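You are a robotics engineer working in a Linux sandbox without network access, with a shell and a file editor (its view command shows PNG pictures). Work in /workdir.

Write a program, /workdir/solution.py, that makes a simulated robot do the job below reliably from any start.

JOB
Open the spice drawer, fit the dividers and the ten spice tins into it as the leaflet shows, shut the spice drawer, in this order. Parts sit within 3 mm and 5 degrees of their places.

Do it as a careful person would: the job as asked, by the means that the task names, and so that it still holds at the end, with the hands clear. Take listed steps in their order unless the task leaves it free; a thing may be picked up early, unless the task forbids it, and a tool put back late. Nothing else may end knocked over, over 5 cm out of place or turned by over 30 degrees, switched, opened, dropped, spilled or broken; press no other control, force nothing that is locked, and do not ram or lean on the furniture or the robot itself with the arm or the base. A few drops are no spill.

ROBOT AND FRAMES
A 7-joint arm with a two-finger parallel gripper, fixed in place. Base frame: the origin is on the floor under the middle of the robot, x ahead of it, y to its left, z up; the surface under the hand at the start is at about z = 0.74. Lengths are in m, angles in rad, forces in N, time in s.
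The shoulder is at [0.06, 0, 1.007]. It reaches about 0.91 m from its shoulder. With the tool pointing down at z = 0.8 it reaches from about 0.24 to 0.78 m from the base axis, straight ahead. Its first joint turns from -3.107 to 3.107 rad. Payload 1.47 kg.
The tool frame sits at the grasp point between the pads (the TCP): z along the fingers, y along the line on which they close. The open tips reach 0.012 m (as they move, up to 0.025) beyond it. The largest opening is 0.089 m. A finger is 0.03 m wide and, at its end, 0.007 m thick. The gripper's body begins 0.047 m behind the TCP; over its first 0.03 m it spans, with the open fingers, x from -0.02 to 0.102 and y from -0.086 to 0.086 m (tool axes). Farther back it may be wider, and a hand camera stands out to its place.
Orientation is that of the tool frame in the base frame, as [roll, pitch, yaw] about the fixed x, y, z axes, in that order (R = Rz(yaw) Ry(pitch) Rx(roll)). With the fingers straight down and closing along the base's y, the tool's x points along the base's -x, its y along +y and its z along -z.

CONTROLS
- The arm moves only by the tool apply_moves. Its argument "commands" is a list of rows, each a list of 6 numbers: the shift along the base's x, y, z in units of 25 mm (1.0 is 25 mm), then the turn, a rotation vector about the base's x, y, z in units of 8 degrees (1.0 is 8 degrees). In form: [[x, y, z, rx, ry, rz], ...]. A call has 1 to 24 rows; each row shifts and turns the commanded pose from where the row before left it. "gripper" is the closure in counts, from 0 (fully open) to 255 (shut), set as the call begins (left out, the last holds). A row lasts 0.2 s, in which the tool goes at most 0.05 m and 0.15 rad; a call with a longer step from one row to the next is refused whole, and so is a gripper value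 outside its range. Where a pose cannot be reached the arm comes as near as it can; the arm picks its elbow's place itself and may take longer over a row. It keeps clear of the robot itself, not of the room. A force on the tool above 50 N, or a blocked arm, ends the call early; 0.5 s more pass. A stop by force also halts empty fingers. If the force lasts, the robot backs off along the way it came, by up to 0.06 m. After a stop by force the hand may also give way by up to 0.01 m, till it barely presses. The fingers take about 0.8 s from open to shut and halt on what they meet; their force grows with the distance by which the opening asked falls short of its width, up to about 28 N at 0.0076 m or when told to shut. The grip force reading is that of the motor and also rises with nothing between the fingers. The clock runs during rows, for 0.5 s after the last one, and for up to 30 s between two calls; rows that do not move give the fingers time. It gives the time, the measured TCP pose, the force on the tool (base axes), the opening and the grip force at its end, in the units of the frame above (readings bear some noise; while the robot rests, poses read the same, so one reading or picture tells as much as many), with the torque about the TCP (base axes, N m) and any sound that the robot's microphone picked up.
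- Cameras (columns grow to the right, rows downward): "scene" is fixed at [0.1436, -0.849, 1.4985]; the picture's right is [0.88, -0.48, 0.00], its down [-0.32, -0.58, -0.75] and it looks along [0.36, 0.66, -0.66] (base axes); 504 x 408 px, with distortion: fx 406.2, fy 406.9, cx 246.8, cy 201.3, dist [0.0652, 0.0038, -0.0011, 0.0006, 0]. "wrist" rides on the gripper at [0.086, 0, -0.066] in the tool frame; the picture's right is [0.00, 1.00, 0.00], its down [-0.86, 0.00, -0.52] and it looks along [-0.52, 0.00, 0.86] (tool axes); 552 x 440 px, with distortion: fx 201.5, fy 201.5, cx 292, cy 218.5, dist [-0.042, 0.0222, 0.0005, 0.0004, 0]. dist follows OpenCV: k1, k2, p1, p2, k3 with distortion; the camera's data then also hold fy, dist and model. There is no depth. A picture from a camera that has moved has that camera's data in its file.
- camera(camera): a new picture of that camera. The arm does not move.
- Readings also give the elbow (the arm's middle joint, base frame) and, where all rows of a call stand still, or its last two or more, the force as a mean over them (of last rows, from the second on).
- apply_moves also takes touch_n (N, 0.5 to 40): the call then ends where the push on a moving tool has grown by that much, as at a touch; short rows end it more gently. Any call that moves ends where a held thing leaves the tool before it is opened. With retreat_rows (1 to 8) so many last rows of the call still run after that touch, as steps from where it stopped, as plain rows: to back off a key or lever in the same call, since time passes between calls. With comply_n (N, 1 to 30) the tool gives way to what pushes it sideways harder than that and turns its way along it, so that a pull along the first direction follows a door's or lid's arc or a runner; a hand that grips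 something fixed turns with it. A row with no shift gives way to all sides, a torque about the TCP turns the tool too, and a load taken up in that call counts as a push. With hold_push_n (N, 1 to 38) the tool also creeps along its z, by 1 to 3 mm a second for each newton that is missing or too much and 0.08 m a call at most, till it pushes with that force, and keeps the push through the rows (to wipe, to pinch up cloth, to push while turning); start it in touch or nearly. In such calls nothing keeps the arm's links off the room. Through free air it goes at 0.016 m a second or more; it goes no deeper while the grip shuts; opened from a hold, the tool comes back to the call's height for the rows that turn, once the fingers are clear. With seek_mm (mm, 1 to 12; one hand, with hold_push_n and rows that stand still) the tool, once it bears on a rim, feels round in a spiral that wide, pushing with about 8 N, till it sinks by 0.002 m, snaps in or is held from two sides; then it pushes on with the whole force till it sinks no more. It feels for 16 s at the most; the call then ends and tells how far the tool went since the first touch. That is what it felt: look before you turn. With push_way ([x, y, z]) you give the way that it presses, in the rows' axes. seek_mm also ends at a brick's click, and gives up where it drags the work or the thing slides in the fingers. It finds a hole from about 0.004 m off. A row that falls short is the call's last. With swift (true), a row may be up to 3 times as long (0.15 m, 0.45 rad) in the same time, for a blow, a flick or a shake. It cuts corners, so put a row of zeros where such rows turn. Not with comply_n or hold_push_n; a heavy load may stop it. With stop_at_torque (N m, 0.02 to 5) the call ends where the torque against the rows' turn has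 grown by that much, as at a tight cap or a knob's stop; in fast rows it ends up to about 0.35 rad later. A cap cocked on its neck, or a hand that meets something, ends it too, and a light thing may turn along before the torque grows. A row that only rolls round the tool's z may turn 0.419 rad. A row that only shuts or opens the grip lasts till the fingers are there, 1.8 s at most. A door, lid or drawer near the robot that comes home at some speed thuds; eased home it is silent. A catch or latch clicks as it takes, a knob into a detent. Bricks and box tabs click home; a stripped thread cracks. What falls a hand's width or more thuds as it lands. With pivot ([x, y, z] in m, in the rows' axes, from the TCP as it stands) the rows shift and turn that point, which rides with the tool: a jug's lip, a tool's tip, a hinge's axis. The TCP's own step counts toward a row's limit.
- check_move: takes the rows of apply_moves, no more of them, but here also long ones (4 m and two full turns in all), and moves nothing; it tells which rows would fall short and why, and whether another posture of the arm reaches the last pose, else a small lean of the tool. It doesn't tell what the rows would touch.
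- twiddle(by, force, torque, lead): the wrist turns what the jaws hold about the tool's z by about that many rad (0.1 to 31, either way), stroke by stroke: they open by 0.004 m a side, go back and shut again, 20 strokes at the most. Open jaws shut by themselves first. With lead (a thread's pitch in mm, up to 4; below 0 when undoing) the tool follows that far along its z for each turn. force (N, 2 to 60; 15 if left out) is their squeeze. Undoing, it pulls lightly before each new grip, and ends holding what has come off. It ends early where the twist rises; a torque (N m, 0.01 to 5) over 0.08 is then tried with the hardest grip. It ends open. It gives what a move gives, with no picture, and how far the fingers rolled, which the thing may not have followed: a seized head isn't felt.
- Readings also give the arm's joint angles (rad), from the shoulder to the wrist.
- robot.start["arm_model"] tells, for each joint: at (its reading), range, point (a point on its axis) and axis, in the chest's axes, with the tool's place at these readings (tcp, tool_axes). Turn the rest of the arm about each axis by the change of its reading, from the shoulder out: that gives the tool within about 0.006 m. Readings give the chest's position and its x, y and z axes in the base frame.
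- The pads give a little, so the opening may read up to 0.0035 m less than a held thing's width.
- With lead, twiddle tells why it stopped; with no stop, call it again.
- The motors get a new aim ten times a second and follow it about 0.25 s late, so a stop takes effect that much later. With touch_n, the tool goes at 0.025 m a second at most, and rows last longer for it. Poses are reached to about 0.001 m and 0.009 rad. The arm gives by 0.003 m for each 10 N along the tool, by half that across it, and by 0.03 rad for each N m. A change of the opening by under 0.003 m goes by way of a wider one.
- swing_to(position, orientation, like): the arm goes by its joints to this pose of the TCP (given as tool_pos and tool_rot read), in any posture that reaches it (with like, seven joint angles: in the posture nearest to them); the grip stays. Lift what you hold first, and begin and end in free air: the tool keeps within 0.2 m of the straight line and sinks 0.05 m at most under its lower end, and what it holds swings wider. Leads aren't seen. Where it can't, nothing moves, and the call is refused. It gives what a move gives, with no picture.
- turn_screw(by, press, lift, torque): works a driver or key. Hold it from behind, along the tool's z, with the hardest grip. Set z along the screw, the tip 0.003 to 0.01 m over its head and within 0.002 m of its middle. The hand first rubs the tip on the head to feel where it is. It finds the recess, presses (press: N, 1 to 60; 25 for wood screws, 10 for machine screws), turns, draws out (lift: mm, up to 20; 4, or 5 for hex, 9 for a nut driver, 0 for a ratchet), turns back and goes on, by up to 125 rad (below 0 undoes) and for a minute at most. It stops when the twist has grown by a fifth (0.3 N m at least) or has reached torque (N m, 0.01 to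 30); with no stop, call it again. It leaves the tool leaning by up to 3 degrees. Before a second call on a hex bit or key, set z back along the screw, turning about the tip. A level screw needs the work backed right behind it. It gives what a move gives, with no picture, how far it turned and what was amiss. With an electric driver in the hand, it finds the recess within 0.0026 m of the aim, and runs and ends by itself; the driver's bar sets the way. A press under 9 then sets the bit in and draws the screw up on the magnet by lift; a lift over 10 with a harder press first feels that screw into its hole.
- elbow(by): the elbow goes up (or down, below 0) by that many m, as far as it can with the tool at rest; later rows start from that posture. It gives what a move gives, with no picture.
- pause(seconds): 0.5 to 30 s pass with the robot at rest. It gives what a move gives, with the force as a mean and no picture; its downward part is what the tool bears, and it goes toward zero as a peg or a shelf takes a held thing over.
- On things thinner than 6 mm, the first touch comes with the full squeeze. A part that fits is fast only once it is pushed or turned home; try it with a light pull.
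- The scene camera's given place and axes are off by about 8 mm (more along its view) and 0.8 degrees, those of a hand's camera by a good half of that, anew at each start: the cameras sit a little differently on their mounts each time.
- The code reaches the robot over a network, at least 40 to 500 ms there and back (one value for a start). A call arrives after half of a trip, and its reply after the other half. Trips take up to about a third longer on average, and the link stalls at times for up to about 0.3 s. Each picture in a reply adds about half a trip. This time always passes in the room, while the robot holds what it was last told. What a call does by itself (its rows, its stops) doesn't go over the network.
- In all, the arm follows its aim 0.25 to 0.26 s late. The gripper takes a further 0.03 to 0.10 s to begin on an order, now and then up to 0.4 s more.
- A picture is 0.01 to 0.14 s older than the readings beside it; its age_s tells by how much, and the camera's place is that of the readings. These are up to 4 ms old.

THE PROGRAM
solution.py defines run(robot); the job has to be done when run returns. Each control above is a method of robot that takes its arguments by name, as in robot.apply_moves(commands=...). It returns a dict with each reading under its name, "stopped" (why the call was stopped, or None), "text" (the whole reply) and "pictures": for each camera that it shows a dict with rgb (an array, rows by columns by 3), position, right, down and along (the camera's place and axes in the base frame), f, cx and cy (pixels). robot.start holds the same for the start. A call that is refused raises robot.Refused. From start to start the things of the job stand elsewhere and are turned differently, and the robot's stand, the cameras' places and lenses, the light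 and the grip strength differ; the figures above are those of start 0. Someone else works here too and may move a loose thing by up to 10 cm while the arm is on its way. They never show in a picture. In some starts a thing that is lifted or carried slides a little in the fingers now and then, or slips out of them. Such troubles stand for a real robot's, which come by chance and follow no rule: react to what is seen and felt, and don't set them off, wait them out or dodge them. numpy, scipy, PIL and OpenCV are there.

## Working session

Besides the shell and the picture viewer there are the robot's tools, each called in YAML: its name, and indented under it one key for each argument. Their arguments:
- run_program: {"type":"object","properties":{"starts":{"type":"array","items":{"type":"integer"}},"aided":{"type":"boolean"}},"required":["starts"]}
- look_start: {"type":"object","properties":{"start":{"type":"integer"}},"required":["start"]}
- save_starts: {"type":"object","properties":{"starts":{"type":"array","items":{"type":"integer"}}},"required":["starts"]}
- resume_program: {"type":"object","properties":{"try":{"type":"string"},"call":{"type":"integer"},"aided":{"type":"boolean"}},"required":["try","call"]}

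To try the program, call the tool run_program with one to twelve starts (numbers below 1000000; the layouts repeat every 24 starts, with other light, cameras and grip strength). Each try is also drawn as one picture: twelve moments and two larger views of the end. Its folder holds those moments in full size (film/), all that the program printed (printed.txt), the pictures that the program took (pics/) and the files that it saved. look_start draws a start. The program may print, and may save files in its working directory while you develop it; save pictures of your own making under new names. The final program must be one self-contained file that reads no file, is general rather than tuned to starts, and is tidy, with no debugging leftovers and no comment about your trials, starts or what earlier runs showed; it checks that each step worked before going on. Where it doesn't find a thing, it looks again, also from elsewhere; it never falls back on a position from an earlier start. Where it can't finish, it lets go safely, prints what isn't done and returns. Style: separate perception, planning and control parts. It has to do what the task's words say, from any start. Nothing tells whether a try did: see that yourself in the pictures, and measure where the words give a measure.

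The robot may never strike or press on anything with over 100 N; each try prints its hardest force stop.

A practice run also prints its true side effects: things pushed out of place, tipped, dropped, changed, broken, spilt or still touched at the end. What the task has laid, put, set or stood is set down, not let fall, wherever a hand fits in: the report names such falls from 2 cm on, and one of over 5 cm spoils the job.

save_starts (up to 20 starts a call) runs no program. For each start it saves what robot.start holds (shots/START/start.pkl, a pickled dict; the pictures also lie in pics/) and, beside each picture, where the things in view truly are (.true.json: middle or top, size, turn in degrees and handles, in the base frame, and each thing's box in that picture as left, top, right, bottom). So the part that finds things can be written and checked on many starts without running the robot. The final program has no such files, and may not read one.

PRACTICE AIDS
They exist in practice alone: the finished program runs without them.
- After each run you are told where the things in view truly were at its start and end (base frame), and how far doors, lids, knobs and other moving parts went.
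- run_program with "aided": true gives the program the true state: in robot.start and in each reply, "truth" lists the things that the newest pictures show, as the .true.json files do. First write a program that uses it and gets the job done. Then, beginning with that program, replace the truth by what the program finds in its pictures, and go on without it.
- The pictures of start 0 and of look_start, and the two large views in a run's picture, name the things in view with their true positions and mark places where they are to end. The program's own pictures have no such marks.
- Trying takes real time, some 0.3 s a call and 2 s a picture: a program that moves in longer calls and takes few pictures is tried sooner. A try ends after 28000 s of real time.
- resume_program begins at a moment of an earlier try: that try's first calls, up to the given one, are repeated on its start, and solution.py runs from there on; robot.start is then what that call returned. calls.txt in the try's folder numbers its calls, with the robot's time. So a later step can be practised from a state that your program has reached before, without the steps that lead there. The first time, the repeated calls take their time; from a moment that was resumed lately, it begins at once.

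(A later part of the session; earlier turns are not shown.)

```bash
cd /workdir && cat src/d_control.py && cat src/z_dev.py && cat exp/drop.py
```

```text
# ======================================================================================
# Control
# ======================================================================================

class Slipped(Exception):
    """The part has left the fingers."""


class Unfinished(Exception):
    """The job cannot go on."""


class Arm:
    """The arm, its gripper and its cameras. A stride is the way that the tool goes in one row."""
    BRISK, LADEN, SLOW, CREEP = 0.047, 0.036, 0.01, 0.002
    REST = [0.0] * 6

    def __init__(self, robot):
        self.robot, self.state = robot, robot.start
        self.camera = Camera()
        self.on_tool = self.pose.inverse() @ View(robot.start["pictures"]["wrist"], self.camera).given
        self.aim = self.pose    # the commanded pose, from which rows are counted
        self.gripped = None     # the width of what the fingers hold

    @property
    def pose(self):
        return Pose(np.array(self.state["tool_pos"], float), Rotation.from_euler("xyz", self.state["tool_rot"]).as_matrix())

    @property
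    def opening(self):
        return self.state["width"]

    @property
    def force(self):
        return np.array(self.state.get("mean force", self.state["wrist_force"]), float)

    @property
    def torque(self):
        return np.array(self.state["wrist_torque"], float)

    @property
    def contorted(self):
        """Whether the wrist has flipped over, or the upper arm has twisted or swung far out."""
        joints, aside = self.state["joint angles"], unit(np.cross(Z, wrist_joints(self.pose)[1] - SHOULDER))
        return joints[5] < -0.2 or abs(joints[2]) > 1.5 or abs(aside @ (self.state["elbow"] - SHOULDER)) > 0.13

    def look(self):
        return View(self.robot.camera(camera="wrist")["pictures"]["wrist"], self.camera, self.on_tool, self.opening)

    def look_at_scene(self):
        return View(self.robot.camera(camera="scene")["pictures"]["scene"], Camera())

    def send(self, rows, **options):
        """Run rows; tells whether they were stopped early."""
        for first in range(0, len(rows), 24):
            self.state = self.robot.apply_moves(commands=rows[first:first + 24], **options)
            if self.state["stopped"] is not None:
                return True
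        return False

    def track_aim(self, aim):
        """The tool wavers round its commanded pose; the larger a miss, the more it counts as a change of that pose."""
        shift, tilt = self.pose.p - aim.p, turn_vector(self.pose.R @ aim.R.T)
        if np.linalg.norm(self.force) > 2.5 and np.linalg.norm(shift) < 0.005:
            self.aim = aim
        else:
            self.aim = Pose(aim.p + shift * min(1, np.linalg.norm(shift) / 0.005),
                            turn(tilt * min(1, np.linalg.norm(tilt) / 0.035)) @ aim.R)

    def move(self, goals, stride=None, touch=None, opening=None, dwell=0):
        """Go through these poses in turn, then rest for some rows; tells whether the move was stopped early."""
        stride = stride or (self.LADEN if self.gripped else self.BRISK)
        rows, here, way = [], self.aim, unit(goals[-1].p - self.aim.p)
        for goal in goals:
            if np.linalg.norm(goal.p - here.p) < 0.004 and goal is not goals[-1] and np.allclose(goal.R, here.R, atol=0.02):
                continue
            rows += [self.REST] if rows else []
            for pose in way_between(here, goal, stride):
                rows.append([*((pose.p - here.p) / 0.025).tolist(), *(turn_vector(pose.R @ here.R.T) / np.radians(8)).tolist()])
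                here = pose
        options = {} if touch is None else {"touch_n": touch}
        if opening is not None:
            options["gripper"] = self.counts(opening)
        stopped = self.send(rows + [self.REST] * dwell, **options)
        if self.gripped and stopped and touch is None:
            self.send([self.REST] * 2)
        self.track_aim(here.shifted(way * (way @ (self.pose.p - here.p))) if stopped else here)
        if self.gripped and self.opening < self.gripped - 0.003:
            self.open(self.gripped + 0.01)
            raise Slipped
        return stopped

    def settle(self, goal, tolerance, marks=((0, 0, 0),), tries=4):
        """Correct the pose till these points in the tool's frame are over their places; gives the miss left."""
        for attempt in range(tries + 1):
            miss = np.linalg.norm((self.pose.world(marks) - goal.world(marks)) * (1, 1, 0.4), axis=1).max()
            if miss < tolerance or attempt == tries:
                return miss
            self.move([goal])

    def swing(self, point):
        """Go by the joints to a high point, with the hand upright and the elbow up."""
        tool = hand_pose(point, bearing(point) + np.pi)
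        self.state = self.robot.swing_to(position=tool.p.tolist(), orientation=Rotation.from_matrix(tool.R).as_euler("xyz").tolist(),
                                         like=[float(bearing(point)), -0.2, 0.0, 1.9, 0.0, 1.4, 0.0])
        self.track_aim(tool)

    @staticmethod
    def counts(opening):
        return int(np.clip(round(255 * (1 - opening / FULL_OPENING)), 0, 255))

    def open(self, opening):
        self.gripped = None
        self.send([self.REST], gripper=self.counts(opening))

    def squeeze(self, width):
        """Shut the fingers; tells whether they hold something of about this width."""
        self.send([self.REST], gripper=255)
        holds = width - 0.0035 < self.opening < width + 0.003
        self.gripped = self.opening if holds else None
        return holds


# ---------------- development wrapper (not part of the final program) ----------------
import pickle, time, traceback, os
np.set_printoptions(suppress=True, precision=1, linewidth=220)
REC = []
def log(*a):
    with open('dev.txt', 'a') as f: print(*a, file=f)
class Recorder:
    def __init__(s, robot):
        s.r, s.start, s.Refused, s.n = robot, robot.start, robot.Refused, 0
        s.truth = robot.start.get('truth', [])
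        s.f = open('rec.pkl', 'wb'); s.dump('start', {}, robot.start)
    def dump(s, name, k, r):
        r = dict(r)
        if r.get('pictures'):
            r['pictures'] = {c: {**p, 'rgb': cv2.imencode('.png', np.asarray(p['rgb'], np.uint8))[1]} for c, p in r['pictures'].items()}
        pickle.dump((name, k, r), s.f); s.f.flush()
    def __getattr__(s, name):
        def call(**k):
            r = getattr(s.r, name)(**k); s.n += 1; s.dump(name, k, r)
            s.truth = r.get('truth', s.truth)
            return r
        return call
def instrument(rec):
    def short(x):
        if isinstance(x, Stray): return 'S' + short(x.pose)
        if isinstance(x, (Box, Grasp)): return '.'
        if isinstance(x, Pose): return f"P{x.p*1e3}y{np.degrees(x.yaw):.1f}"
        if isinstance(x, (View, np.ndarray, partial)) or callable(x): return '.'
        if isinstance(x, (list, tuple)): return '[' + ','.join(short(y) for y in x[:4]) + ']'
        if isinstance(x, float): return f'{x:.4f}'
        return str(x)
    depth = [0]
    def trace(cls, name):
        f = getattr(cls, name)
        def g(self, *a, **k):
            log(f"{'  '*depth[0]}> {name} {' '.join(short(x) for x in a)} #{rec.n}"); depth[0] += 1
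            try: r = f(self, *a, **k)
            finally: depth[0] -= 1
            if r is not None and not isinstance(r, View): log(f"{'  '*depth[0]}< {name} {short(r)}")
            return r
        setattr(cls, name, g)
    for name, f in list(vars(Job).items()):
        if callable(f) and name not in ('__init__', 'rise', 'look_with', 'look_from', 'check_slide', 'travel', 'keep_drawer_open', 'search', 'look_round'): trace(Job, name)
    move = Arm.move
    def logged_move(self, goals, *a, **k):
        try: return move(self, goals, *a, **k)
        finally:
            g, s = goals[-1], self.state
            held = ''
            if self.gripped and rec.truth:
                t = min(rec.truth, key=lambda t: np.linalg.norm(self.pose.p - t['centre']))
                held = f" {t['name']} in tool {self.pose.local(t['centre'])*1e3} tilt {t.get('tilt')}"
            log(f"{'  '*depth[0]}#{rec.n} t{s['time']:.0f} to {g.p*1e3} err {(self.pose.p-g.p)*1e3} {np.degrees(turn_vector(self.pose.R@g.R.T))} F{s.get('mean force', s['wrist_force'])} T{s['wrist_torque']} w{s['width']*1e3:.1f}"
                f" q3 {s['joint angles'][2]:.2f} q7 {s['joint angles'][6]:.2f}{held} {'STOP '+s['stopped'][11:50] if s['stopped'] else ''}")
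    Arm.move = logged_move
    def watch(name, show):
        f = globals()[name]
        def g(*a, **k):
            t = time.process_time(); r = f(*a, **k); log(f"{'  '*depth[0]}= {name} {show(r, a)} ({time.process_time()-t:.1f}s)"); return r
        globals()[name] = g
    def off(p, word):
        L = [t for t in rec.truth if word in t['name']]
        if not L: return f'{p.p*1e3}'
        return f"err{(p.p-min(L, key=lambda t: np.linalg.norm(p.p-t['centre']))['centre'])*1e3}"
    watch('search_cabinet', lambda r, a: f'{short(r[0])} {r[1]:.2f}')
    watch('calibrate', lambda r, a: f"{short(r[0])} slide {r[1]*1e3:.1f} sup {r[2].support:.2f} cam {a[0][0].camera.error*1e3} true {[(t['handles'], t['now']) for t in rec.truth if 'handles' in t]}")
    watch('read_plan', lambda r, a: r)
    watch('locate_rack', lambda r, a: f'{short(r[0])} {r[1]:.2f}')
    watch('locate_tins', lambda r, a: ' '.join(f'{n} {off(p, n)}' for n, p in r.items()))
    watch('fit_held', lambda r, a: f"moved {a[1].local(r[0].p)*1e3} {np.degrees(turn_vector(a[1].R.T@r[0].R))} sup {r[1].support:.2f} {off(r[0], '')}")
    watch('fit_standing_divider', lambda r, a: f"moved {a[1].local(r[0].p)*1e3} {np.degrees(wrap(r[0].yaw-a[1].yaw)):.1f} sup {r[1].support:.2f} {off(r[0], 'divider')}")
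    def truly(p, word): return [(t['yaw'], t['tilt'], t['foot_top_z']) for t in sorted([t for t in rec.truth if word in t['name']], key=lambda t: np.linalg.norm(p.p-t['centre']))[:1]]
    watch('locate_fallen_divider', lambda r, a: r[0] and f"{r[1]} {short(r[0])} z-row {r[0].R[2]*100} {off(r[0], 'divider')} true {truly(r[0], 'divider')}")
    watch('locate_fallen_tin', lambda r, a: r[0] and f"{r[1]} {short(r[0])} axis {r[0].R[:, 2]*100} {off(r[0], a[2])} true {truly(r[0], a[2])}")
    def grasp(g, solid): return g and f"w{g.width*1e3:.0f} o{g.opening*1e3:.0f} {short(g.tool)} in part {solid.pose.local(g.tool.p)*1e3} lean {np.degrees(hand_angles(g.tool)[1])} cost {g.cost:.2f}"
    watch('plan_grasp', lambda r, a: grasp(r, a[0]))
    watch('plan_push', lambda r, a: f"{grasp(r[0], a[0])} {None if r[1] is None else r[1]*1e3}")
    watch('plan_parking', lambda r, a: r and f"{short(r)} lean {np.degrees(hand_angles(r)[1])} axis {(r @ a[2]).R[:, 2]*100}")
    watch('locate_drawer', lambda r, a: f"{r and round(r*1e3, 2)} from {a[2]*1e3:.2f} true {[t['now'] for t in rec.truth if 'now' in t]}")
    watch('plan_rack_place', lambda r, a: short(r))
    watch('tins_to_move', lambda r, a: r)
final_run = run
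def plain(x):
    if isinstance(x, list): return [plain(v) for v in x]
    if isinstance(x, Stray): return ('Stray', plain(x.pose), x.length, x.setbacks)
    if isinstance(x, Pose): return ('Pose', x.p.tolist(), x.R.tolist())
    if isinstance(x, np.ndarray): return ('array', x.tolist())
    if isinstance(x, dict): return {k: plain(v) for k, v in x.items()}
    if isinstance(x, np.floating): return float(x)
    return x
def unplain(x):
    if isinstance(x, list): return [unplain(v) for v in x]
    if isinstance(x, tuple) and x and x[0] == 'Stray': return Stray(unplain(x[1]), *x[2:])
    if isinstance(x, tuple) and x and x[0] == 'Pose': return Pose(np.array(x[1]), np.array(x[2]))
    if isinstance(x, tuple) and x and x[0] == 'array': return np.array(x[1])
    if isinstance(x, dict): return {k: unplain(v) for k, v in x.items()}
    return x
def dump_state(job, n):
    st = dict(world=plain(vars(job.world)), plan=job.plan, rack_home=plain(job.rack_home), error=plain(job.arm.camera.error), on_tool=plain(job.arm.on_tool), aim=plain(job.arm.aim), n=n)
    with open(f'state_{n}.txt', 'w') as f: f.write(repr(st))
def log_parts(job, rec, tag):
    w = job.world
    for t in rec.truth:
        if 'divider' in t['name'] or 'tin' in t['name']: log(tag, t['name'], w.drawer.local(t['centre'])*1e3, t.get('tilt'), round(t.get('yaw', 0)-np.degrees(w.cabinet.yaw), 1))
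def run(robot):
    rec = Recorder(robot); instrument(rec); REC.append(rec)
    shut = Job.shut_drawer
    def shut_drawer(self):
        if rec.truth: self.look_from(-0.09, 0, 0.97, np.pi); log_parts(self, rec, 'FINAL')
        shut(self)
    Job.shut_drawer = shut_drawer
    for name in ('open_drawer', 'fit_divider', 'fit_tin', 'shut_drawer', 'return_rack', 'find_stray', 'find_tins', 'find_tin', 'grip_fallen', 'lay_tin_aside'):
        def saving(self, *a, f=getattr(Job, name)): dump_state(self, rec.n); return f(self, *a)
        setattr(Job, name, saving)
    try:
        if STATE is None: final_run(rec)
        else:
            st = unplain(STATE); rec.n = st['n']
            rec.start = {**rec.start, **robot.apply_moves(commands=[[0.0] * 6])}
            rec.start['pictures'] = {c: robot.camera(camera=c)['pictures'][c] for c in ('wrist', 'scene')}; rec.n += 3
            job = Job(rec); job.world = World(**st['world']); job.plan, job.rack_home = st['plan'], st['rack_home']
            job.arm.camera.error, job.arm.on_tool = st['error'], st['on_tool']
            if 'aim' in st: job.arm.aim = st['aim']
            experiment(job, rec)
    except Exception: print(traceback.format_exc()[-1500:])
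    print('calls', rec.n)
# ---------------- forced drops (development only) ----------------
P_DIVIDER, P_TIN = 0.7, 0.3
RNG = []
def arm_drops():
    send = Arm.send
    def dropping(self, rows, **o):
        k = getattr(self, 'drop_in', None)
        if k is None or not self.gripped or 'gripper' in o or o.get('touch_n'): return send(self, rows, **o)
        if len(rows) <= k:
            self.drop_in -= len(rows); return send(self, rows, **o)
        self.drop_in = None
        tilt = np.r_[0, 0, 0, RNG[0].normal(size=2).clip(-1.5, 1.5) * 0.45, 0]
        reps = int(RNG[0].integers(1, 6)) if self.gripped > 0.043 and self.pose.p[2] > 0.85 else 1
        send(self, rows[:k] + [tilt.tolist()] * reps)
        send(self, [rows[k]], gripper=self.counts(self.gripped + 0.012))
        send(self, [(-tilt).tolist()] * reps, gripper=255)
        log('DROP at', self.pose.p * 1e3, 'after', k)
        self.aim = self.pose
        self.open(self.gripped + 0.01)
        raise Slipped
    Arm.send = dropping
    for name, p in (('fit_divider', P_DIVIDER), ('fit_tin', P_TIN)):
        def armed(self, *a, f=getattr(Job, name), p=p):
            if not RNG: RNG.append(np.random.default_rng(int(abs(self.world.cabinet.p[0]) * 1e7) % 100000))
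            self.arm.drop_in = int(RNG[0].integers(2, 12 if RNG[0].random() < 0.5 else 21)) if RNG[0].random() < p else None
            try: return f(self, *a)
            except Unfinished as e:
                print('FAILED', a, e); log('FAILED', a, e); self.withdraw()
                if self.world.strays: raise
            finally: self.arm.drop_in = None
        setattr(Job, name, armed)
arm_drops()
```

```bash
cd /workdir && sed -n 225,318p src/e_job.py
```

```text
        arm = self.arm
        if all(arm.move([drawn_in(arm.aim.shifted(0.045 * way))], 0.005, touch=8) for way in (Z, -arm.aim.R[:, 2])):
            arm.open(arm.gripped + 0.006)
            arm.move([drawn_in(backed_off(arm.aim, 0.03))], arm.SLOW)
            raise Slipped

    # ---- The rack ----

    def drag_rack(self, goal):
        arm, world = self.arm, self.world
        for _ in range(5):
            self.travel(rack_grasp(world.rack).shifted(0.1 * Z), RIB_PAIR + 0.011)
            expected = world.rack
            if not self.spot_rack(arm.look(), expected):
                self.find_rack()
            elif np.linalg.norm(world.rack.world((0, 0.1, 0)) - goal.world((0, 0.1, 0))) + np.linalg.norm(world.rack.p - goal.p) < 0.01:
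                return
            elif np.linalg.norm(world.rack.p - expected.p) < 0.015 and self.take(rack_grasp(world.rack), RIB_PAIR, RIB_PAIR + 0.011):
                held = arm.pose.inverse() @ world.rack
                try:
                    arm.move([goal @ held.inverse()], arm.SLOW, touch=12)
                    arm.settle(goal @ held.inverse(), 0.002, tries=1)
                except Slipped:
                    pass
                world.rack = Pose.upright(*(arm.pose @ held).p[:2], 0, (arm.pose @ held).yaw)
                arm.open(RIB_PAIR + 0.011)
        raise Unfinished("the rack could not be moved")

    def make_way(self):
        """Move the rack and the tins out of the drawer's way, and look that it is clear."""
        world = self.world
        for _ in range(8):
            place = plan_rack_place(world)
            if place is None:
                raise Unfinished("there is no room for the rack beside the open drawer")
            in_way, rack_stays = tins_to_move(world), np.allclose(place.p, world.rack.p) and np.allclose(place.R, world.rack.R)
            if rack_stays and not in_way:
                return
            if not rack_stays:
                self.rack_home = self.rack_home or world.rack
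                self.drag_rack(place)
            for name in in_way:
                self.park_tin(name)
            self.find_tins(list(TIN_COLOURS))
        raise Unfinished("the drawer's way could not be cleared")

    def return_rack(self):
        if self.rack_home is not None:
            self.drag_rack(self.rack_home)

    # ---- The drawer ----

    def slide_drawer(self, slide):
        """Take the handle, bring the drawer near one end of its travel and ease it against the stop."""
        arm, world = self.arm, self.world
        grasp = handle_grasp(world.cabinet, world.slide)
        self.travel(grasp.shifted(0.09 * Z), HANDLE_OPENING)
        if not self.take(grasp, 2 * HANDLE_RADIUS, HANDLE_OPENING, 0.002):
            return
        start, before, outward = arm.aim, world.slide, -world.cabinet.R[:, 0]
        beyond = 0.004 if slide else -0.004
        try:
            for _ in range(3):
                if not arm.move([start.shifted((slide - before - 2 * beyond) * outward)], touch=12):
                    break
            arm.move([start.shifted((slide - before + beyond) * outward)], arm.CREEP / 2, touch=5)
        except Slipped:
            pass
        world.move_drawer(float(np.clip(before + (arm.pose.p - start.p) @ outward, 0, TRAVEL)))
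        arm.open(HANDLE_OPENING)
        self.rise(0.09)

    def open_drawer(self):
        world = self.world
        for _ in range(3):
            self.slide_drawer(TRAVEL)
            if world.slide > TRAVEL - 0.01:
                views = [self.look_from(*spot) for spot in DRAWER_VIEWS]
                world.cabinet, slide, fit = calibrate(self.shut_views, views, world.cabinet, world.slide, (6, 4, 3, 2, 2), world.tin_solids())
                world.move_drawer(slide)
                if fit.support > 0.6 and slide > TRAVEL - 0.005:
                    return
        raise Unfinished("the drawer did not open")

    def keep_drawer_open(self):
        if self.world.slide < TRAVEL - 0.006:
            self.slide_drawer(TRAVEL)

    def shut_drawer(self):
        world = self.world
        for _ in range(3):
            self.slide_drawer(0.0)
            self.check_slide(self.look_from(-0.06, 0.0, 0.93, -np.pi / 2))
            if world.slide < 0.002:
```

```bash
cd /workdir && sed -n 1,290p src/c_plan.py
```

```text
# ======================================================================================
# Planning: what is known of the table
# ======================================================================================

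@dataclass(eq=False)
class Stray:
    """A divider that is neither in the rack nor fitted."""
    pose: Pose
    length: float
    setbacks: int = 0           # how often it has resisted being taken or pressed home as it stands

    @property
    def solid(self):
        return divider_solid(self.pose, self.length)


@dataclass
class World:
    cabinet: Pose = None
    slide: float = 0.0
    white: np.ndarray = None                        # the table's colour in the wrist camera
    tins: dict = field(default_factory=dict)        # name: pose
    rack: Pose = None
    racked: dict = field(default_factory=lambda: {0: SHORT, 1: SHORT, 2: SHORT, 3: SHORT, 4: LONG})
    fitted: set = field(default_factory=set)        # indices into divider_places
    strays: list = field(default_factory=list)

    @property
    def drawer(self):
        return drawer_frame(self.cabinet, self.slide)

    def rack_solids(self):
        if self.rack is None:
            return []
        return [rack_solid(self.rack)] + [divider_solid(rack_slot(self.rack, slot), length) for slot, length in self.racked.items()]

    def fitted_solids(self):
        return [divider_solid(*place) for k, place in enumerate(divider_places(self.drawer)) if k in self.fitted]

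    def stray_solids(self, without=()):
        return [stray.solid for stray in self.strays if stray not in without]

    def tin_solids(self, without=()):
        return [tin_solid(pose) for name, pose in self.tins.items() if name not in without]

    def hiders(self, without=()):
        """What may stand between a camera and a part."""
        return furniture_hiders(self.cabinet, self.slide) + self.fitted_solids() + self.stray_solids(without) + self.tin_solids(without)

    def backdrop(self, part):
        """The plain things, and the things whose colours may be taken for those of a fallen divider or tin."""
        rack, *racked = self.rack_solids()
        greys, woods = [rack, *furniture_solids(self.cabinet, self.slide)], racked + self.fitted_solids() + self.stray_solids([part])
        alike = woods if isinstance(part, Stray) else greys if part in GREY_TINS else []
        return ([table_solid(self.cabinet), *(solid for solid in greys + woods if solid not in alike)],
                alike + surroundings(self.cabinet) + self.tin_solids([part]))

    def obstacles(self, without=()):
        return (furniture_solids(self.cabinet, self.slide) + surroundings(self.cabinet) + self.rack_solids()
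                + self.fitted_solids() + self.stray_solids(without) + self.tin_solids(without))

    def in_tray(self, pose):
        x, y, z = self.drawer.local(pose.p)
        return TRAY_X[0] < x < TRAY_X[1] and abs(y) < TRAY_HALF and TRAY_FLOOR < z < CABINET_TOP

    def move_drawer(self, slide):
        def carried(pose):
            return pose.shifted((self.slide - slide) * self.cabinet.R[:, 0]) if self.in_tray(pose) else pose

        self.tins = {name: carried(pose) for name, pose in self.tins.items()}
        for stray in self.strays:
            stray.pose = carried(stray.pose)
        self.slide = slide

    def opened(self):
        return replace(self, slide=TRAVEL)


def surroundings(cabinet):
    """Room for the leaflet, and for whatever stands beyond the table's ends."""
    spans = [((LEAFLET_FOOT - 0.03, LEAFLET_Y[0], TABLE_Z), (TABLE_X[1], LEAFLET_Y[1], 0.86)),
             ((LEAFLET_FOOT + 0.04, LEAFLET_Y[0], TABLE_Z), (TABLE_X[1], LEAFLET_Y[1], 1.02))]
    spans += [((TABLE_X[0], s * 0.72, TABLE_Z), (TABLE_X[1], s * 0.9, 0.95)) for s in (-1, 1)]
    return [Box.between(cabinet, np.array(low), np.array(high)) for low, high in spans]


class HeightMap:
    """How high things stand around the robot, each widened by a margin."""
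    STEP, HALF = 0.002, 1.1

    def __init__(self, solids, margin):
        self.heights = np.full((int(2 * self.HALF / self.STEP),) * 2, TABLE_Z, np.float32)
        for points in sorted((solid.surface(0.1) for solid in solids), key=lambda points: points[:, 2].max()):
            widened = (points[:, None] + circle(margin, 12)[0]).reshape(-1, 3)
            cv2.fillConvexPoly(self.heights, cv2.convexHull(self.cells(widened)), float(points[:, 2].max()))

    def cells(self, points):
        return np.clip(np.round((points[..., :2] + self.HALF) / self.STEP), 0, len(self.heights) - 1).astype(np.int32)

    def headroom(self, points):
        """The least height of these points over what stands beneath them."""
        cells = self.cells(points)
        return float((points[..., 2] - self.heights[cells[..., 1], cells[..., 0]]).min())


# ======================================================================================
# Planning: reach and ways
# ======================================================================================

def wrist_joints(tool):
    """Where the arm's last axis begins, and the joint before it when that is nearest to the shoulder."""
    axis = tool.R[:, 2]
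    root = tool.p - WRIST_TO_TCP * axis
    inward = SHOULDER - root
    return root, root + WRIST_OFFSET * unit(inward - axis * (inward @ axis))


def within_reach(tool):
    return np.linalg.norm(wrist_joints(tool)[1] - SHOULDER) < UPPER_ARM + FOREARM - 0.011


def wrist_is_free(tool):
    """Whether, with the elbow up, the hand stands well out of line with the forearm, on the side that the wrist bends to."""
    line = wrist_joints(tool)[1] - SHOULDER
    span, aside = np.linalg.norm(line), unit(np.cross(Z, line))
    dip = np.arccos(np.clip((FOREARM ** 2 + span ** 2 - UPPER_ARM ** 2) / (2 * FOREARM * span), -1, 1))
    beneath = turn((dip + np.pi / 2) * aside) @ unit(line)
    return tool.R[:, 2] @ beneath + 0.6 * abs(tool.R[:, 2] @ aside) > 0.38


def drawn_in(tool):
    """The pose, moved towards the robot as far as its reach demands."""
    while not within_reach(tool) and np.linalg.norm((tool.p - SHOULDER)[:2]) > 0.3:
        tool = tool.shifted(-0.003 * heading(bearing(tool.p)))
    return tool


@lru_cache(maxsize=None)
def hand_points(opening):
    """Points on the hand in the tool's frame, closer together on the fingers."""
    return np.vstack([solid.surface(0.004 if k < 4 else 0.007) for k, solid in enumerate(hand_solids(Pose.upright(0, 0), opening))])


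@lru_cache(maxsize=None)
def pad_points(opening):
    return np.vstack([solid.surface(0.004) for solid in finger_solids(Pose.upright(0, 0), opening)[:2]])


def arm_points(tool, opening):
    """Points on the hand, and on the underside of the wrist and the forearm."""
    root, joint = wrist_joints(tool)
    spine = lines([(tool.world((0, 0, -0.17)), root), (root, joint), (joint, (joint + SHOULDER) / 2)], 0.025)[0]
    under = np.vstack([circle(0.055 * np.cos(a), 12)[0] - 0.055 * np.sin(a) * Z for a in (0, 0.7, 1.3)])
    return np.vstack([tool.world(hand_points(round(opening, 3))), (spine[:, None] + under).reshape(-1, 3)])


def hand_angles(tool):
    """The yaw along which the hand's camera faces, and the hand's lean as a rotation vector."""
    lean = turn_onto(-Z, tool.R[:, 2])
    facing = -(turn(-lean) @ tool.R)[:, 0]
    return np.arctan2(facing[1], facing[0]), lean


def twist(tool):
    """About what the arm's last joint reads; it is 0 where the camera faces the shoulder."""
    return wrap(bearing(tool.p) - hand_angles(tool)[0] - np.pi)


def suits_arm(tool, most_twist=1.9):
    """Whether the arm can take up this pose, and lift a part from it."""
    return abs(twist(tool)) < most_twist and within_reach(tool) and within_reach(tool.shifted(0.03 * Z)) and wrist_is_free(tool)


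def way_between(start, goal, stride):
    """Poses from start to goal, turning the way that keeps the last joint within its range."""
    (yaw, lean), (_, last_lean) = hand_angles(start), hand_angles(goal)
    swing = wrap(bearing(goal.p) - bearing(start.p)) - (twist(goal) - twist(start))
    count = max(1, np.linalg.norm(goal.p - start.p) / stride, (abs(swing) + np.linalg.norm(last_lean - lean)) / 0.14)
    shares = np.linspace(0, 1, int(np.ceil(count)) + 1)[1:]
    return [Pose(start.p + s * (goal.p - start.p), turn(lean + s * (last_lean - lean)) @ hand_pose(start.p, yaw + s * swing).R)
            for s in shares]


def plan_route(start, goal, opening, obstacles, load=np.zeros((0, 3))):
    """Up, across and down, no higher than the hand and its load (points in the tool's frame) need."""
    level = max(start.p[2], goal.p[2])
    if np.linalg.norm((goal.p - start.p)[:2]) > 0.012 or np.linalg.norm(turn_vector(goal.R @ start.R.T)) > 0.1:
        heights = HeightMap(obstacles, 0.018)
        across = [start.at_height(level), *way_between(start.at_height(level), goal.at_height(level), 0.015)]
        room = min(heights.headroom(np.vstack([arm_points(tool, opening), tool.world(load)])) for tool in across)
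        level += max(0.0, 0.012 - room)
    return [drawn_in(tool) for tool in (start.at_height(level), goal.at_height(level), goal)]


def viewpoints_round(point, obstacles, spin=0.0):
    """The hand's poses for seeing a point from its left, from beyond it and from its right, high enough to miss what may have fallen there."""
    heights, yaws = HeightMap(obstacles, 0.02), bearing(point) + np.pi + spin + np.radians([-85, 0, 85])
    tools = [viewpoint(point - 0.05 * heading(yaw) + 0.17 * Z, yaw) for yaw in yaws]
    return [drawn_in(tool.shifted(max(0.075 - heights.headroom(arm_points(tool, FULL_OPENING)), 0) * Z)) for tool in tools]


def search_points(world, near):
    """Where to look for a lost part: first near a point, then at the rack and the drawer, then all over the table."""
    likely = [world.rack.at_height(RACK_TOP).p, *world.drawer.world([(0.06, y, TRAY_FLOOR) for y in (0.1, -0.1)])]
    spread = [world.cabinet.world((x, y, TRAY_FLOOR)) for x, y in product((-0.17, 0.06), np.linspace(-0.5, 0.5, 5))]
    return [near] + [point for points in (likely, spread) for point in sorted(points, key=lambda point: np.linalg.norm(point - near))]


def viewpoint(point, yaw):
    """The hand at a point, leant outward and drawn in if it is out of reach."""
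    tools = [hand_pose(point, yaw, lean) for lean in (0, 0.15, 0.3)]
    return next(filter(within_reach, tools), drawn_in(tools[-1]))


# ======================================================================================
# Planning: grasps and places
# ======================================================================================

TIN_OPENING, TIN_RELEASE, HANDLE_OPENING = 0.064, 0.0505, 0.036
DIVIDER_OPENING, DIVIDER_RELEASE, FLAT_OPENING = 0.028, 0.018, 0.052
CELL_GRIP, TABLE_GRIP, DIVIDER_GRIP = 0.0125, 0.024, 0.021   # how far the fingertips reach below a part's top
HOVER = 0.06
LEAN_RANGE = (-0.45, 1.02)      # of the hand over a surface, from camera lowest to camera uppermost
MOST_TILT = 0.38                # from which a tin that is let go safely comes to stand


def first_clear(candidates, opening, obstacles):
    """The first of these tool poses that can be reached from above, with ample room beside and beneath it if possible."""
    candidates = list(filter(suits_arm, candidates))
    for margin in (0.012, 0.006, 0.003) if candidates else ():
        heights = HeightMap(obstacles, margin)
        for tool in candidates:
            if heights.headroom(arm_points(tool, opening)) > min(margin, 0.008):
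                return tool
    return None


def has_way(tool, opening, solids):
    """Whether the hand can come to a pose along its own axis, however closely it passes the solids."""
    return suits_arm(tool, 2.5) and within_reach(backed_off(tool, HOVER)) and all(
        clearance(arm_points(backed_off(tool, by), opening), solids).min() > room
        for by, room in ((0, 0.001), (HOVER, 0.005), (0.012, 0.001), (0.03, 0.001)))


def pinch(top, yaw, lean, depth, width, roll=0.0):
    """The tool whose pads close on a part to a depth below a point on its top, leant about the closing axis."""
    tool = hand_pose(top, yaw, lean, yaw + np.pi).nudged((0, 0, 0, roll, 0, 0))
    return tool.shifted(-depth / 2 * Z - (tip_reach(width) - depth / 2) * tool.R[:, 2])


def yaws_about(point):
    """Yaws for the hand, those that twist the wrist least first."""
    return [bearing(point) + np.pi + angle for angle in sorted(np.radians(np.arange(-105, 106, 7.5)), key=abs)]


def is_upright(pose):
    return pose.R[2, 2] > 0.999


def upright_tin_grasp(world, name):
    """A grasp with which a tin can be set into a cell, or taken from one."""
    top = world.tins[name].p + TIN_HEIGHT / 2 * Z
    if not is_upright(world.tins[name]):
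        return None
    if world.in_tray(world.tins[name]):
        return pinch(top, world.cabinet.yaw + np.pi, 0, CELL_GRIP, 2 * TIN_RADIUS)
    return first_clear([pinch(top, yaw, 0, CELL_GRIP, 2 * TIN_RADIUS) for yaw in yaws_about(top)], TIN_OPENING, world.obstacles([name]))


def any_tin_grasp(world, name):
    """A grasp for moving an upright tin about the table, leant no more than it takes to reach it."""
    if not is_upright(world.tins[name]):
        return None
    top, obstacles = world.tins[name].p + TIN_HEIGHT / 2 * Z, world.obstacles([name])
    postures = product(np.radians([0, 10, -10, 20, -20, 30, -30, 37, 44, 51, 58]), np.radians([0, 7, -7, 13, -13]))
    for lean, roll in sorted(postures, key=lambda pair: abs(pair[0]) + 3.5 * abs(pair[1])):
        grasp = first_clear([pinch(top, yaw, lean, depth, 2 * TIN_RADIUS, roll) for depth in (TABLE_GRIP, CELL_GRIP)
                             for yaw in yaws_about(top)], TIN_OPENING, obstacles)
        if grasp is not None:
            return grasp
    return None


def handle_grasp(cabinet, slide):
    """Leant forward to clear the cabinet's top; off to one side and leant sideways, so that the wrist stays bent."""
    across = cabinet.local(SHOULDER)[1]
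    side = 1 if across < 0 else -1
    point = drawer_frame(cabinet, slide).world((0, side * np.clip(0.11 - abs(across), 0, 0.08), HANDLE_Z))
    tool = hand_pose(point, cabinet.yaw - side * np.pi / 2, 0.45, cabinet.yaw)
```

```bash
cd /workdir && sed -n 290,545p src/c_plan.py
```

```text
    tool = hand_pose(point, cabinet.yaw - side * np.pi / 2, 0.45, cabinet.yaw)
    return tool.nudged((0, 0, 0, 0, -0.35, 0)).nudged((0, 0, -0.012, 0, 0, 0))


def drawer_sweep(cabinet):
    """The room that the drawer, and the fingers on its handle, pass through."""
    fingers = cabinet.local(handle_grasp(cabinet, 0).p)[1]
    spans = [((PANEL_X[0] - TRAVEL, -PANEL_HALF, TABLE_Z), (PANEL_X[1], PANEL_HALF, PANEL_Z[1])),
             ((-TRAVEL - HANDLE_RADIUS, -HANDLE_HALF - HANDLE_RADIUS, TABLE_Z), (0, HANDLE_HALF + HANDLE_RADIUS, PANEL_Z[1])),
             ((-TRAVEL - 0.075, fingers - 0.025, TABLE_Z), (0, fingers + 0.025, PANEL_Z[1]))]
    return [Box.between(cabinet, np.array(low), np.array(high)) for low, high in spans]


def blocks_drawer(cabinet, points, margin=0.007):
    return min(box.distance(points).min() for box in drawer_sweep(cabinet)) < margin


def tins_to_move(world):
    """The tins that block the drawer or that an upright hand cannot take beside the open drawer, nearest first."""
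    names = [name for name, pose in world.tins.items()
             if blocks_drawer(world.cabinet, tin_solid(pose).surface()) or upright_tin_grasp(world.opened(), name) is None]
    return sorted(names, key=lambda name: np.linalg.norm(world.tins[name].p - SHOULDER))


def parking_places(world, name):
    """Free places for a tin within easy reach: roomy ones first, and among them the near ones."""
    spots = Plane(world.cabinet.at_height(TABLE_Z + TIN_HEIGHT / 2), (TABLE_X[0] + 0.045, 0.2),
                  (TABLE_Y[0] + 0.055, TABLE_Y[1] - 0.055), 0.01).points.reshape(-1, 3)
    fixed = np.min([solid.distance(spots) for solid in drawer_sweep(world.cabinet) + world.opened().obstacles(world.tins)], 0)
    loose = np.min([np.ones(len(spots))] + [solid.distance(spots) for solid in world.tin_solids([name])], 0)
    room = np.minimum(fixed, loose)
    reach = np.linalg.norm((spots - SHOULDER)[:, :2], axis=1)
    cost = np.linalg.norm(spots - world.tins[name].p, axis=1) + 40 * np.maximum(0.05 - room, 0)
    usable = np.flatnonzero((room > 0.036) & (reach < 0.675) & (reach > 0.33))
    return [Pose.upright(*spots[k]) for k in usable[np.argsort(cost[usable])]]


def righting_lean(axis):
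    """How far the hand has to lean, its camera uppermost, till a held tin with this axis in the tool's frame is upright."""
    return wrap(np.arctan2(axis[0], -axis[2]) - 0.35) + 0.35


def resting_tilts(held):
    """Tilts at which a held tin may be let go: one from which it comes to stand, if the hand leans far enough, and one to lie."""
    lean = righting_lean(held.R[:, 2])
    standing, lying = (lean - np.clip(lean - rest, *LEAN_RANGE) for rest in (0, np.copysign(np.pi / 2, lean)))
    return [standing, lying] if abs(standing) < MOST_TILT else [lying]


def can_be_righted(pose, obstacles):
    """Whether the hand can take a tin that lies here from the side of its lid."""
    return has_way(pinch(pose.p + 0.012 * Z, np.arctan2(-pose.R[1, 2], -pose.R[0, 2]), -0.45, 0.024, 2 * TIN_RADIUS), TIN_OPENING, obstacles)


def plan_parking(world, name, held):
    """The tool pose at which to set a held tin down on the table; held is the tin in the tool's frame."""
    obstacles, places = world.obstacles([name]), parking_places(world, name)
    for tilt, place in product(resting_tilts(held), places[:40] + places[40::12][:60]):
        height = TABLE_Z + abs(np.cos(tilt)) * TIN_HEIGHT / 2 + abs(np.sin(tilt)) * TIN_RADIUS
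        poses = [Pose.upright(*place.p[:2], height, yaw).nudged((0, 0, 0, 0, -tilt, 0)) for yaw in yaws_about(place.p)]
        tool = first_clear([pose @ held.inverse() for pose in poses if abs(tilt) < MOST_TILT or can_be_righted(pose, obstacles)],
                           TIN_RELEASE, obstacles)
        if tool is not None and upright_tin_grasp(replace(world.opened(), tins={**world.tins, name: place}), name):
            return tool
    return None


def divider_grasp(pose, length, obstacles):
    """From above. A short divider is taken by its half away from the camera, as the long one will cross its middle."""
    offsets = (0, GUIDE_PITCH) if length == LONG else (0.031, 0.024, 0.036)
    yaws = sorted((pose.yaw, pose.yaw + np.pi), key=lambda yaw: abs(twist(hand_pose(pose.p, yaw))))
    for lean in np.radians([0, 7, 14]):
        grasp = first_clear([pinch(pose.p + HIGH / 2 * Z + offset * heading(yaw), yaw, lean, DIVIDER_GRIP, THICK)
                             for yaw in yaws for offset in offsets], DIVIDER_OPENING, obstacles)
        if grasp is not None:
            return grasp
    return None


def racked_grasp(world, slot):
    others = replace(world, racked={k: length for k, length in world.racked.items() if k != slot})
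    return divider_grasp(rack_slot(world.rack, slot), world.racked[slot], others.obstacles())


def rack_grasp(rack):
    """The tool on the pair of ribs in the rack's middle."""
    yaw = min((rack.yaw, rack.yaw + np.pi), key=lambda yaw: abs(twist(hand_pose(rack.p, yaw))))
    return pinch(rack.p + (RACK_TOP - rack.p[2]) * Z, yaw, 0, 0.008, RIB_PAIR)


def plan_rack_place(world):
    """The nearest place at which the rack clears the drawer and leaves every divider within grasp, or None."""
    moves = product(np.arange(-8, 9) / 100, np.arange(-6, 15) / 100, np.radians([0, 12, -12, 24, -24]))
    shape = world.rack.local(np.vstack([solid.surface(0.012) for solid in world.rack_solids()]))
    staying = surroundings(world.cabinet) + world.tin_solids()
    for x, y, yaw in sorted(moves, key=lambda move: np.hypot(*move[:2]) + 0.1 * abs(move[2])):
        place, slack = world.rack @ Pose.upright(x, y, 0, yaw), 0.006 if any((x, y, yaw)) else 0.0
        points = place.world(shape)
        if blocks_drawer(world.cabinet, points, 0.005 + 1.5 * slack):
            continue
        if slack and (world.cabinet.local(points[points[:, 2] < RACK_FLOOR])[:, 0].min() < TABLE_X[0] + 0.01
                      or min(solid.distance(points).min() for solid in staying) < 0.01):
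            continue
        if all(racked_grasp(replace(world.opened(), rack=place @ Pose.upright(0, np.sign(slot - 2) * slack), tins={}), slot)
               for slot in (4, 0, 3, 1)):
            return place
    return None


# ======================================================================================
# Planning: parts that have fallen
# ======================================================================================

RANDOM = np.random.default_rng(0)
JUT, LEDGE_GRIP = 0.016, 0.015      # how far a divider juts out from the drawer's front, and how much of it is then gripped


@dataclass
class Grasp:
    tool: Pose
    opening: float
    width: float        # of what comes between the pads
    cost: float


def is_standing(pose):
    return abs(pose.R[2, 0]) < 0.03 and pose.R[2, 2] > 0.993


def sits_in(pose, place):
    """Whether a divider stands in the guides of a place, at whatever depth."""
    ends = place.local(pose.world([(-SHORT / 2, 0, 0), (0, 0, 0), (SHORT / 2, 0, 0)]))
    return pose.R[2, 2] > 0.99 and np.abs(ends[:, 1]).max() < 0.003 and abs(ends[1, 0]) < 0.009 and ends[:, 2].max() < HIGH / 2


def variations(*sizes, count):
    """Rows of random numbers up to these sizes, of either sign; many of them are zero."""
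    return RANDOM.uniform(-1, 1, (count, len(sizes))) * (RANDOM.random((count, len(sizes))) < 0.6) * sizes


def grasps_on_divider(solid):
    """Grasps across a divider's thickness from either edge, and across its height from either face."""
    for entry, closing, width, cost in ((Z, Y, THICK, 0.0), (-Z, Y, THICK, 1.5), (Y, Z, HIGH, 0.3), (-Y, Z, HIGH, 0.3)):
        side = solid.pose @ Pose(entry * solid.half, np.column_stack([np.cross(entry, closing), closing, -entry]))
        depth, sizes, openings = ((0.019, (solid.half[0] + 0.003, 0.005, 0.009, 0.5, 0.8), (0.014, 0.02, 0.028)) if width == THICK else
                                  (0.002, (solid.half[0] - 0.008, 0.003, 0, 0.2, 0.8), (0.046, 0.05, 0.056)))
        for along, aside, shallow, roll, pitch in variations(*sizes, count=4000 if side.R[2, 2] < -0.05 else 0):
            frame = side.nudged((along, aside, 0, 0, 0, RANDOM.integers(2) * np.pi)).nudged((0, 0, 0, roll, pitch, 0))
            if pitch > -0.35:
                yield Grasp(backed_off(frame, tip_reach(width) - depth + abs(shallow)), RANDOM.choice(openings), width,
                            cost + np.abs([along, aside, shallow, roll, pitch]) @ (5, 20, 50, 1.5, 1))


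def grasps_on_tin(solid):
    """Grasps across a tin's girth; those after which it can be stood up at once cost less."""
    axis = solid.pose.R[:, 2]
    free_yaw = 0.3 / max(np.hypot(*axis[:2]), 0.1)
    for along, aside, shallow, roll, lean, skew in variations(0.028, 0.006, 0.007, 0.25, 1.0, free_yaw, count=6000):
        yaw = np.arctan2(axis[1], axis[0]) + RANDOM.integers(2) * np.pi + skew
        frame = hand_pose(solid.pose.p + (along + 0.005) * axis, yaw, lean, yaw + np.pi).nudged((0, aside, 0, roll, 0, 0))
        needed = righting_lean(axis @ frame.R)
        tilt = abs(needed - np.clip(needed, *LEAN_RANGE))
        cost = 3 * tilt if tilt < MOST_TILT - 0.05 else 2 + abs(abs(needed) - np.pi / 2)
        yield Grasp(backed_off(frame, tip_reach(2 * TIN_RADIUS) - 0.012 + abs(shallow)), RANDOM.choice((0.052, 0.057, 0.066)), 2 * TIN_RADIUS,
                    cost + np.abs([along, aside, shallow, roll, axis @ frame.R[:, 1]]) @ (25, 20, 50, 2, 2))


def clear_grasps(grasps, solid, obstacles):
    """Those grasps on a part that the hand has a way to: the cheap, upright and roomy ones first."""
    grasps = [grasp for grasp in grasps if grasp.tool.R[2, 2] < -0.55]
    if grasps:
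        solids = [solid, *obstacles]
        near = [other for other in solids if other.distance(solid.pose.p) < solid.half.max() + 0.06]
        rooms = clearance(np.array([grasp.tool.world(pad_points(grasp.opening)) for grasp in grasps]), near).min(1)
        costs = [grasp.cost + 2 * grasp.tool.R[2, 2] + 0.1 * abs(twist(grasp.tool)) for grasp in grasps] - 250 * np.minimum(rooms, 0.006)
        yield from (grasps[k] for k in np.argsort(costs) if rooms[k] > 0.001 and has_way(grasps[k].tool, grasps[k].opening, solids))


def plan_grasp(solid, obstacles):
    """The best grasp on a divider or tin however it lies, or None."""
    return next(clear_grasps((grasps_on_tin if isinstance(solid, Cylinder) else grasps_on_divider)(solid), solid, obstacles), None)


def pushes_on(solid, way):
    """Poses of the shut fingertips just behind a part, from which they can push it along a level way."""
    points, across = solid.surface(0.005), np.cross(Z, way)
    behind = points[(solid.distance(points - 0.004 * way) > 0.002) & (solid.distance(points - 0.003 * Z) < 0.001)]
    for aside, lean in variations(1, 0.6, count=1500):
        point, quarters = RANDOM.choice(behind), RANDOM.integers(4)
        deep, wide = np.roll((0.015, 0.007), quarters)
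        tips = point - (deep + 0.005) * way + aside * (wide - 0.002) * across - 0.004 * Z
        tool = hand_pose(tips, np.arctan2(way[1], way[0]) + quarters * np.pi / 2, lean, RANDOM.integers(4) * np.pi / 4 + solid.pose.yaw)
        yield Grasp(backed_off(tool, tip_reach(0)), 0.0, 0.0, 20 * abs((point - solid.pose.p) @ across) + 15 * point[2] + 0.3 * abs(aside))


def plan_push(solid, obstacles):
    """A start and a stroke for pushing a cramped part, if possible unhindered and to where it can be gripped; both None if there is none."""
    points, longest = solid.surface(0.005), solid.pose.R[:, solid.half.argmax()]

    def hindered(stroke):
        swept = points + np.linspace(0, 1, 12)[:, None, None] * stroke
        return any(other.distance(swept).min() < min(other.distance(points).min(), 0) - 0.002 for other in obstacles)

    pushes = []
    for length, quarters in product((0.025, 0.05), (0, 2, 1, 3)):
        way = heading(np.arctan2(longest[1], longest[0]) + quarters * np.pi / 2)
        start = next((push for push in clear_grasps(pushes_on(solid, way), solid, obstacles) if all(
            has_way(push.tool.shifted(gone * way), 0.0, obstacles) for gone in np.arange(length + 0.005, 0, -0.01))), None)
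        if start is not None:
            free = not hindered(length * way)
            if free and plan_grasp(solid.shifted(length * way), obstacles):
                return start, (length + 0.005) * way
            pushes.append((free + RANDOM.random(), (start, (length + 0.005) * way)))
    return max(pushes, default=(0, (None, None)), key=lambda pair: pair[0])[1]


def squared_up(held, width):
    """A part's pose in the tool's frame once the pads have centred it and turned it parallel to them."""
    if width > HIGH:
        return Pose(held.p * (1, 0, 1), turn(-righting_lean(held.R[:, 2]) * Y) @ np.diag([-1.0, 1.0, -1.0]))
    across = held.R[:, np.abs(held.R[1]).argmax()]
    pads, swing = (tip_reach(width) - 0.006) * Z, turn(turn_onto(across, np.sign(across[1]) * Y))
    return Pose((pads + swing @ (held.p - pads)) * (1, 0, 1), swing @ held.R)


def abreast(cabinet, limit):
    """The y in the cabinet's frame that is nearest to the robot, within a limit."""
    return float(np.clip(cabinet.local(SHOULDER)[1], -limit, limit))


def ledge_place(world, length, held):
    """A divider that is held flat, laid along the top of the drawer's front with its upper edge jutting over the tray."""
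    normal = -np.sign(held.R[2, 1]) * Z
    middle = (PANEL_X[1] + JUT - HIGH / 2, abreast(world.cabinet, PANEL_HALF - length / 2), PANEL_Z[1] + THICK / 2)
    return world.drawer @ Pose(np.array(middle), np.column_stack([np.cross(normal, X), normal, X]))


def ledge_grasps(world, place):
    """Tools and openings by which the hand reaches back over the tray for that jutting edge, and tips it up as it shuts."""
    corner = world.drawer.world((PANEL_X[0], world.drawer.local(place.p)[1], PANEL_Z[1]))
    tools = [hand_pose(corner, world.cabinet.yaw + side * np.pi / 2, np.radians(55), world.cabinet.yaw + np.pi) for side in (1, -1)]
    tool = min(tools, key=lambda tool: abs(twist(tool)))
    for tipped, opening in zip(np.radians([-9, 8, 20, 30]), (0.032, 0.026, 0.018, 0.011)):
        edge = (np.ptp(PANEL_X) + JUT) * world.drawer.R @ (np.cos(tipped), 0, np.sin(tipped))
        yield tool.shifted(edge).nudged((0, np.sign(tool.R[2, 1]) * opening / 2, LEDGE_GRIP - tip_reach(opening), 0, 0, 0)), opening


def standing_place(world, length, held):
    """A free place on the cabinet's top at which to let go of a held divider: upright, or, if it is upside down, so that it lies down."""
    roll = 0.0 if held.R[2, 2] < 0 else np.pi - 0.6
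    for x in (0.065, 0.1, 0.135):
        middle = np.array([x, abreast(world.cabinet, CABINET_HALF - length / 2), CABINET_TOP + HIGH / 2 * abs(np.cos(roll))])
        places = [world.cabinet @ Pose(middle, turn(roll * Y) @ turn(side * np.pi / 2 * Z)) for side in (1, -1)]
        if clearance(places[0].p, world.stray_solids()) > 0.03:
            break
    return min(places, key=lambda place: abs(twist(place @ held.inverse())))
```

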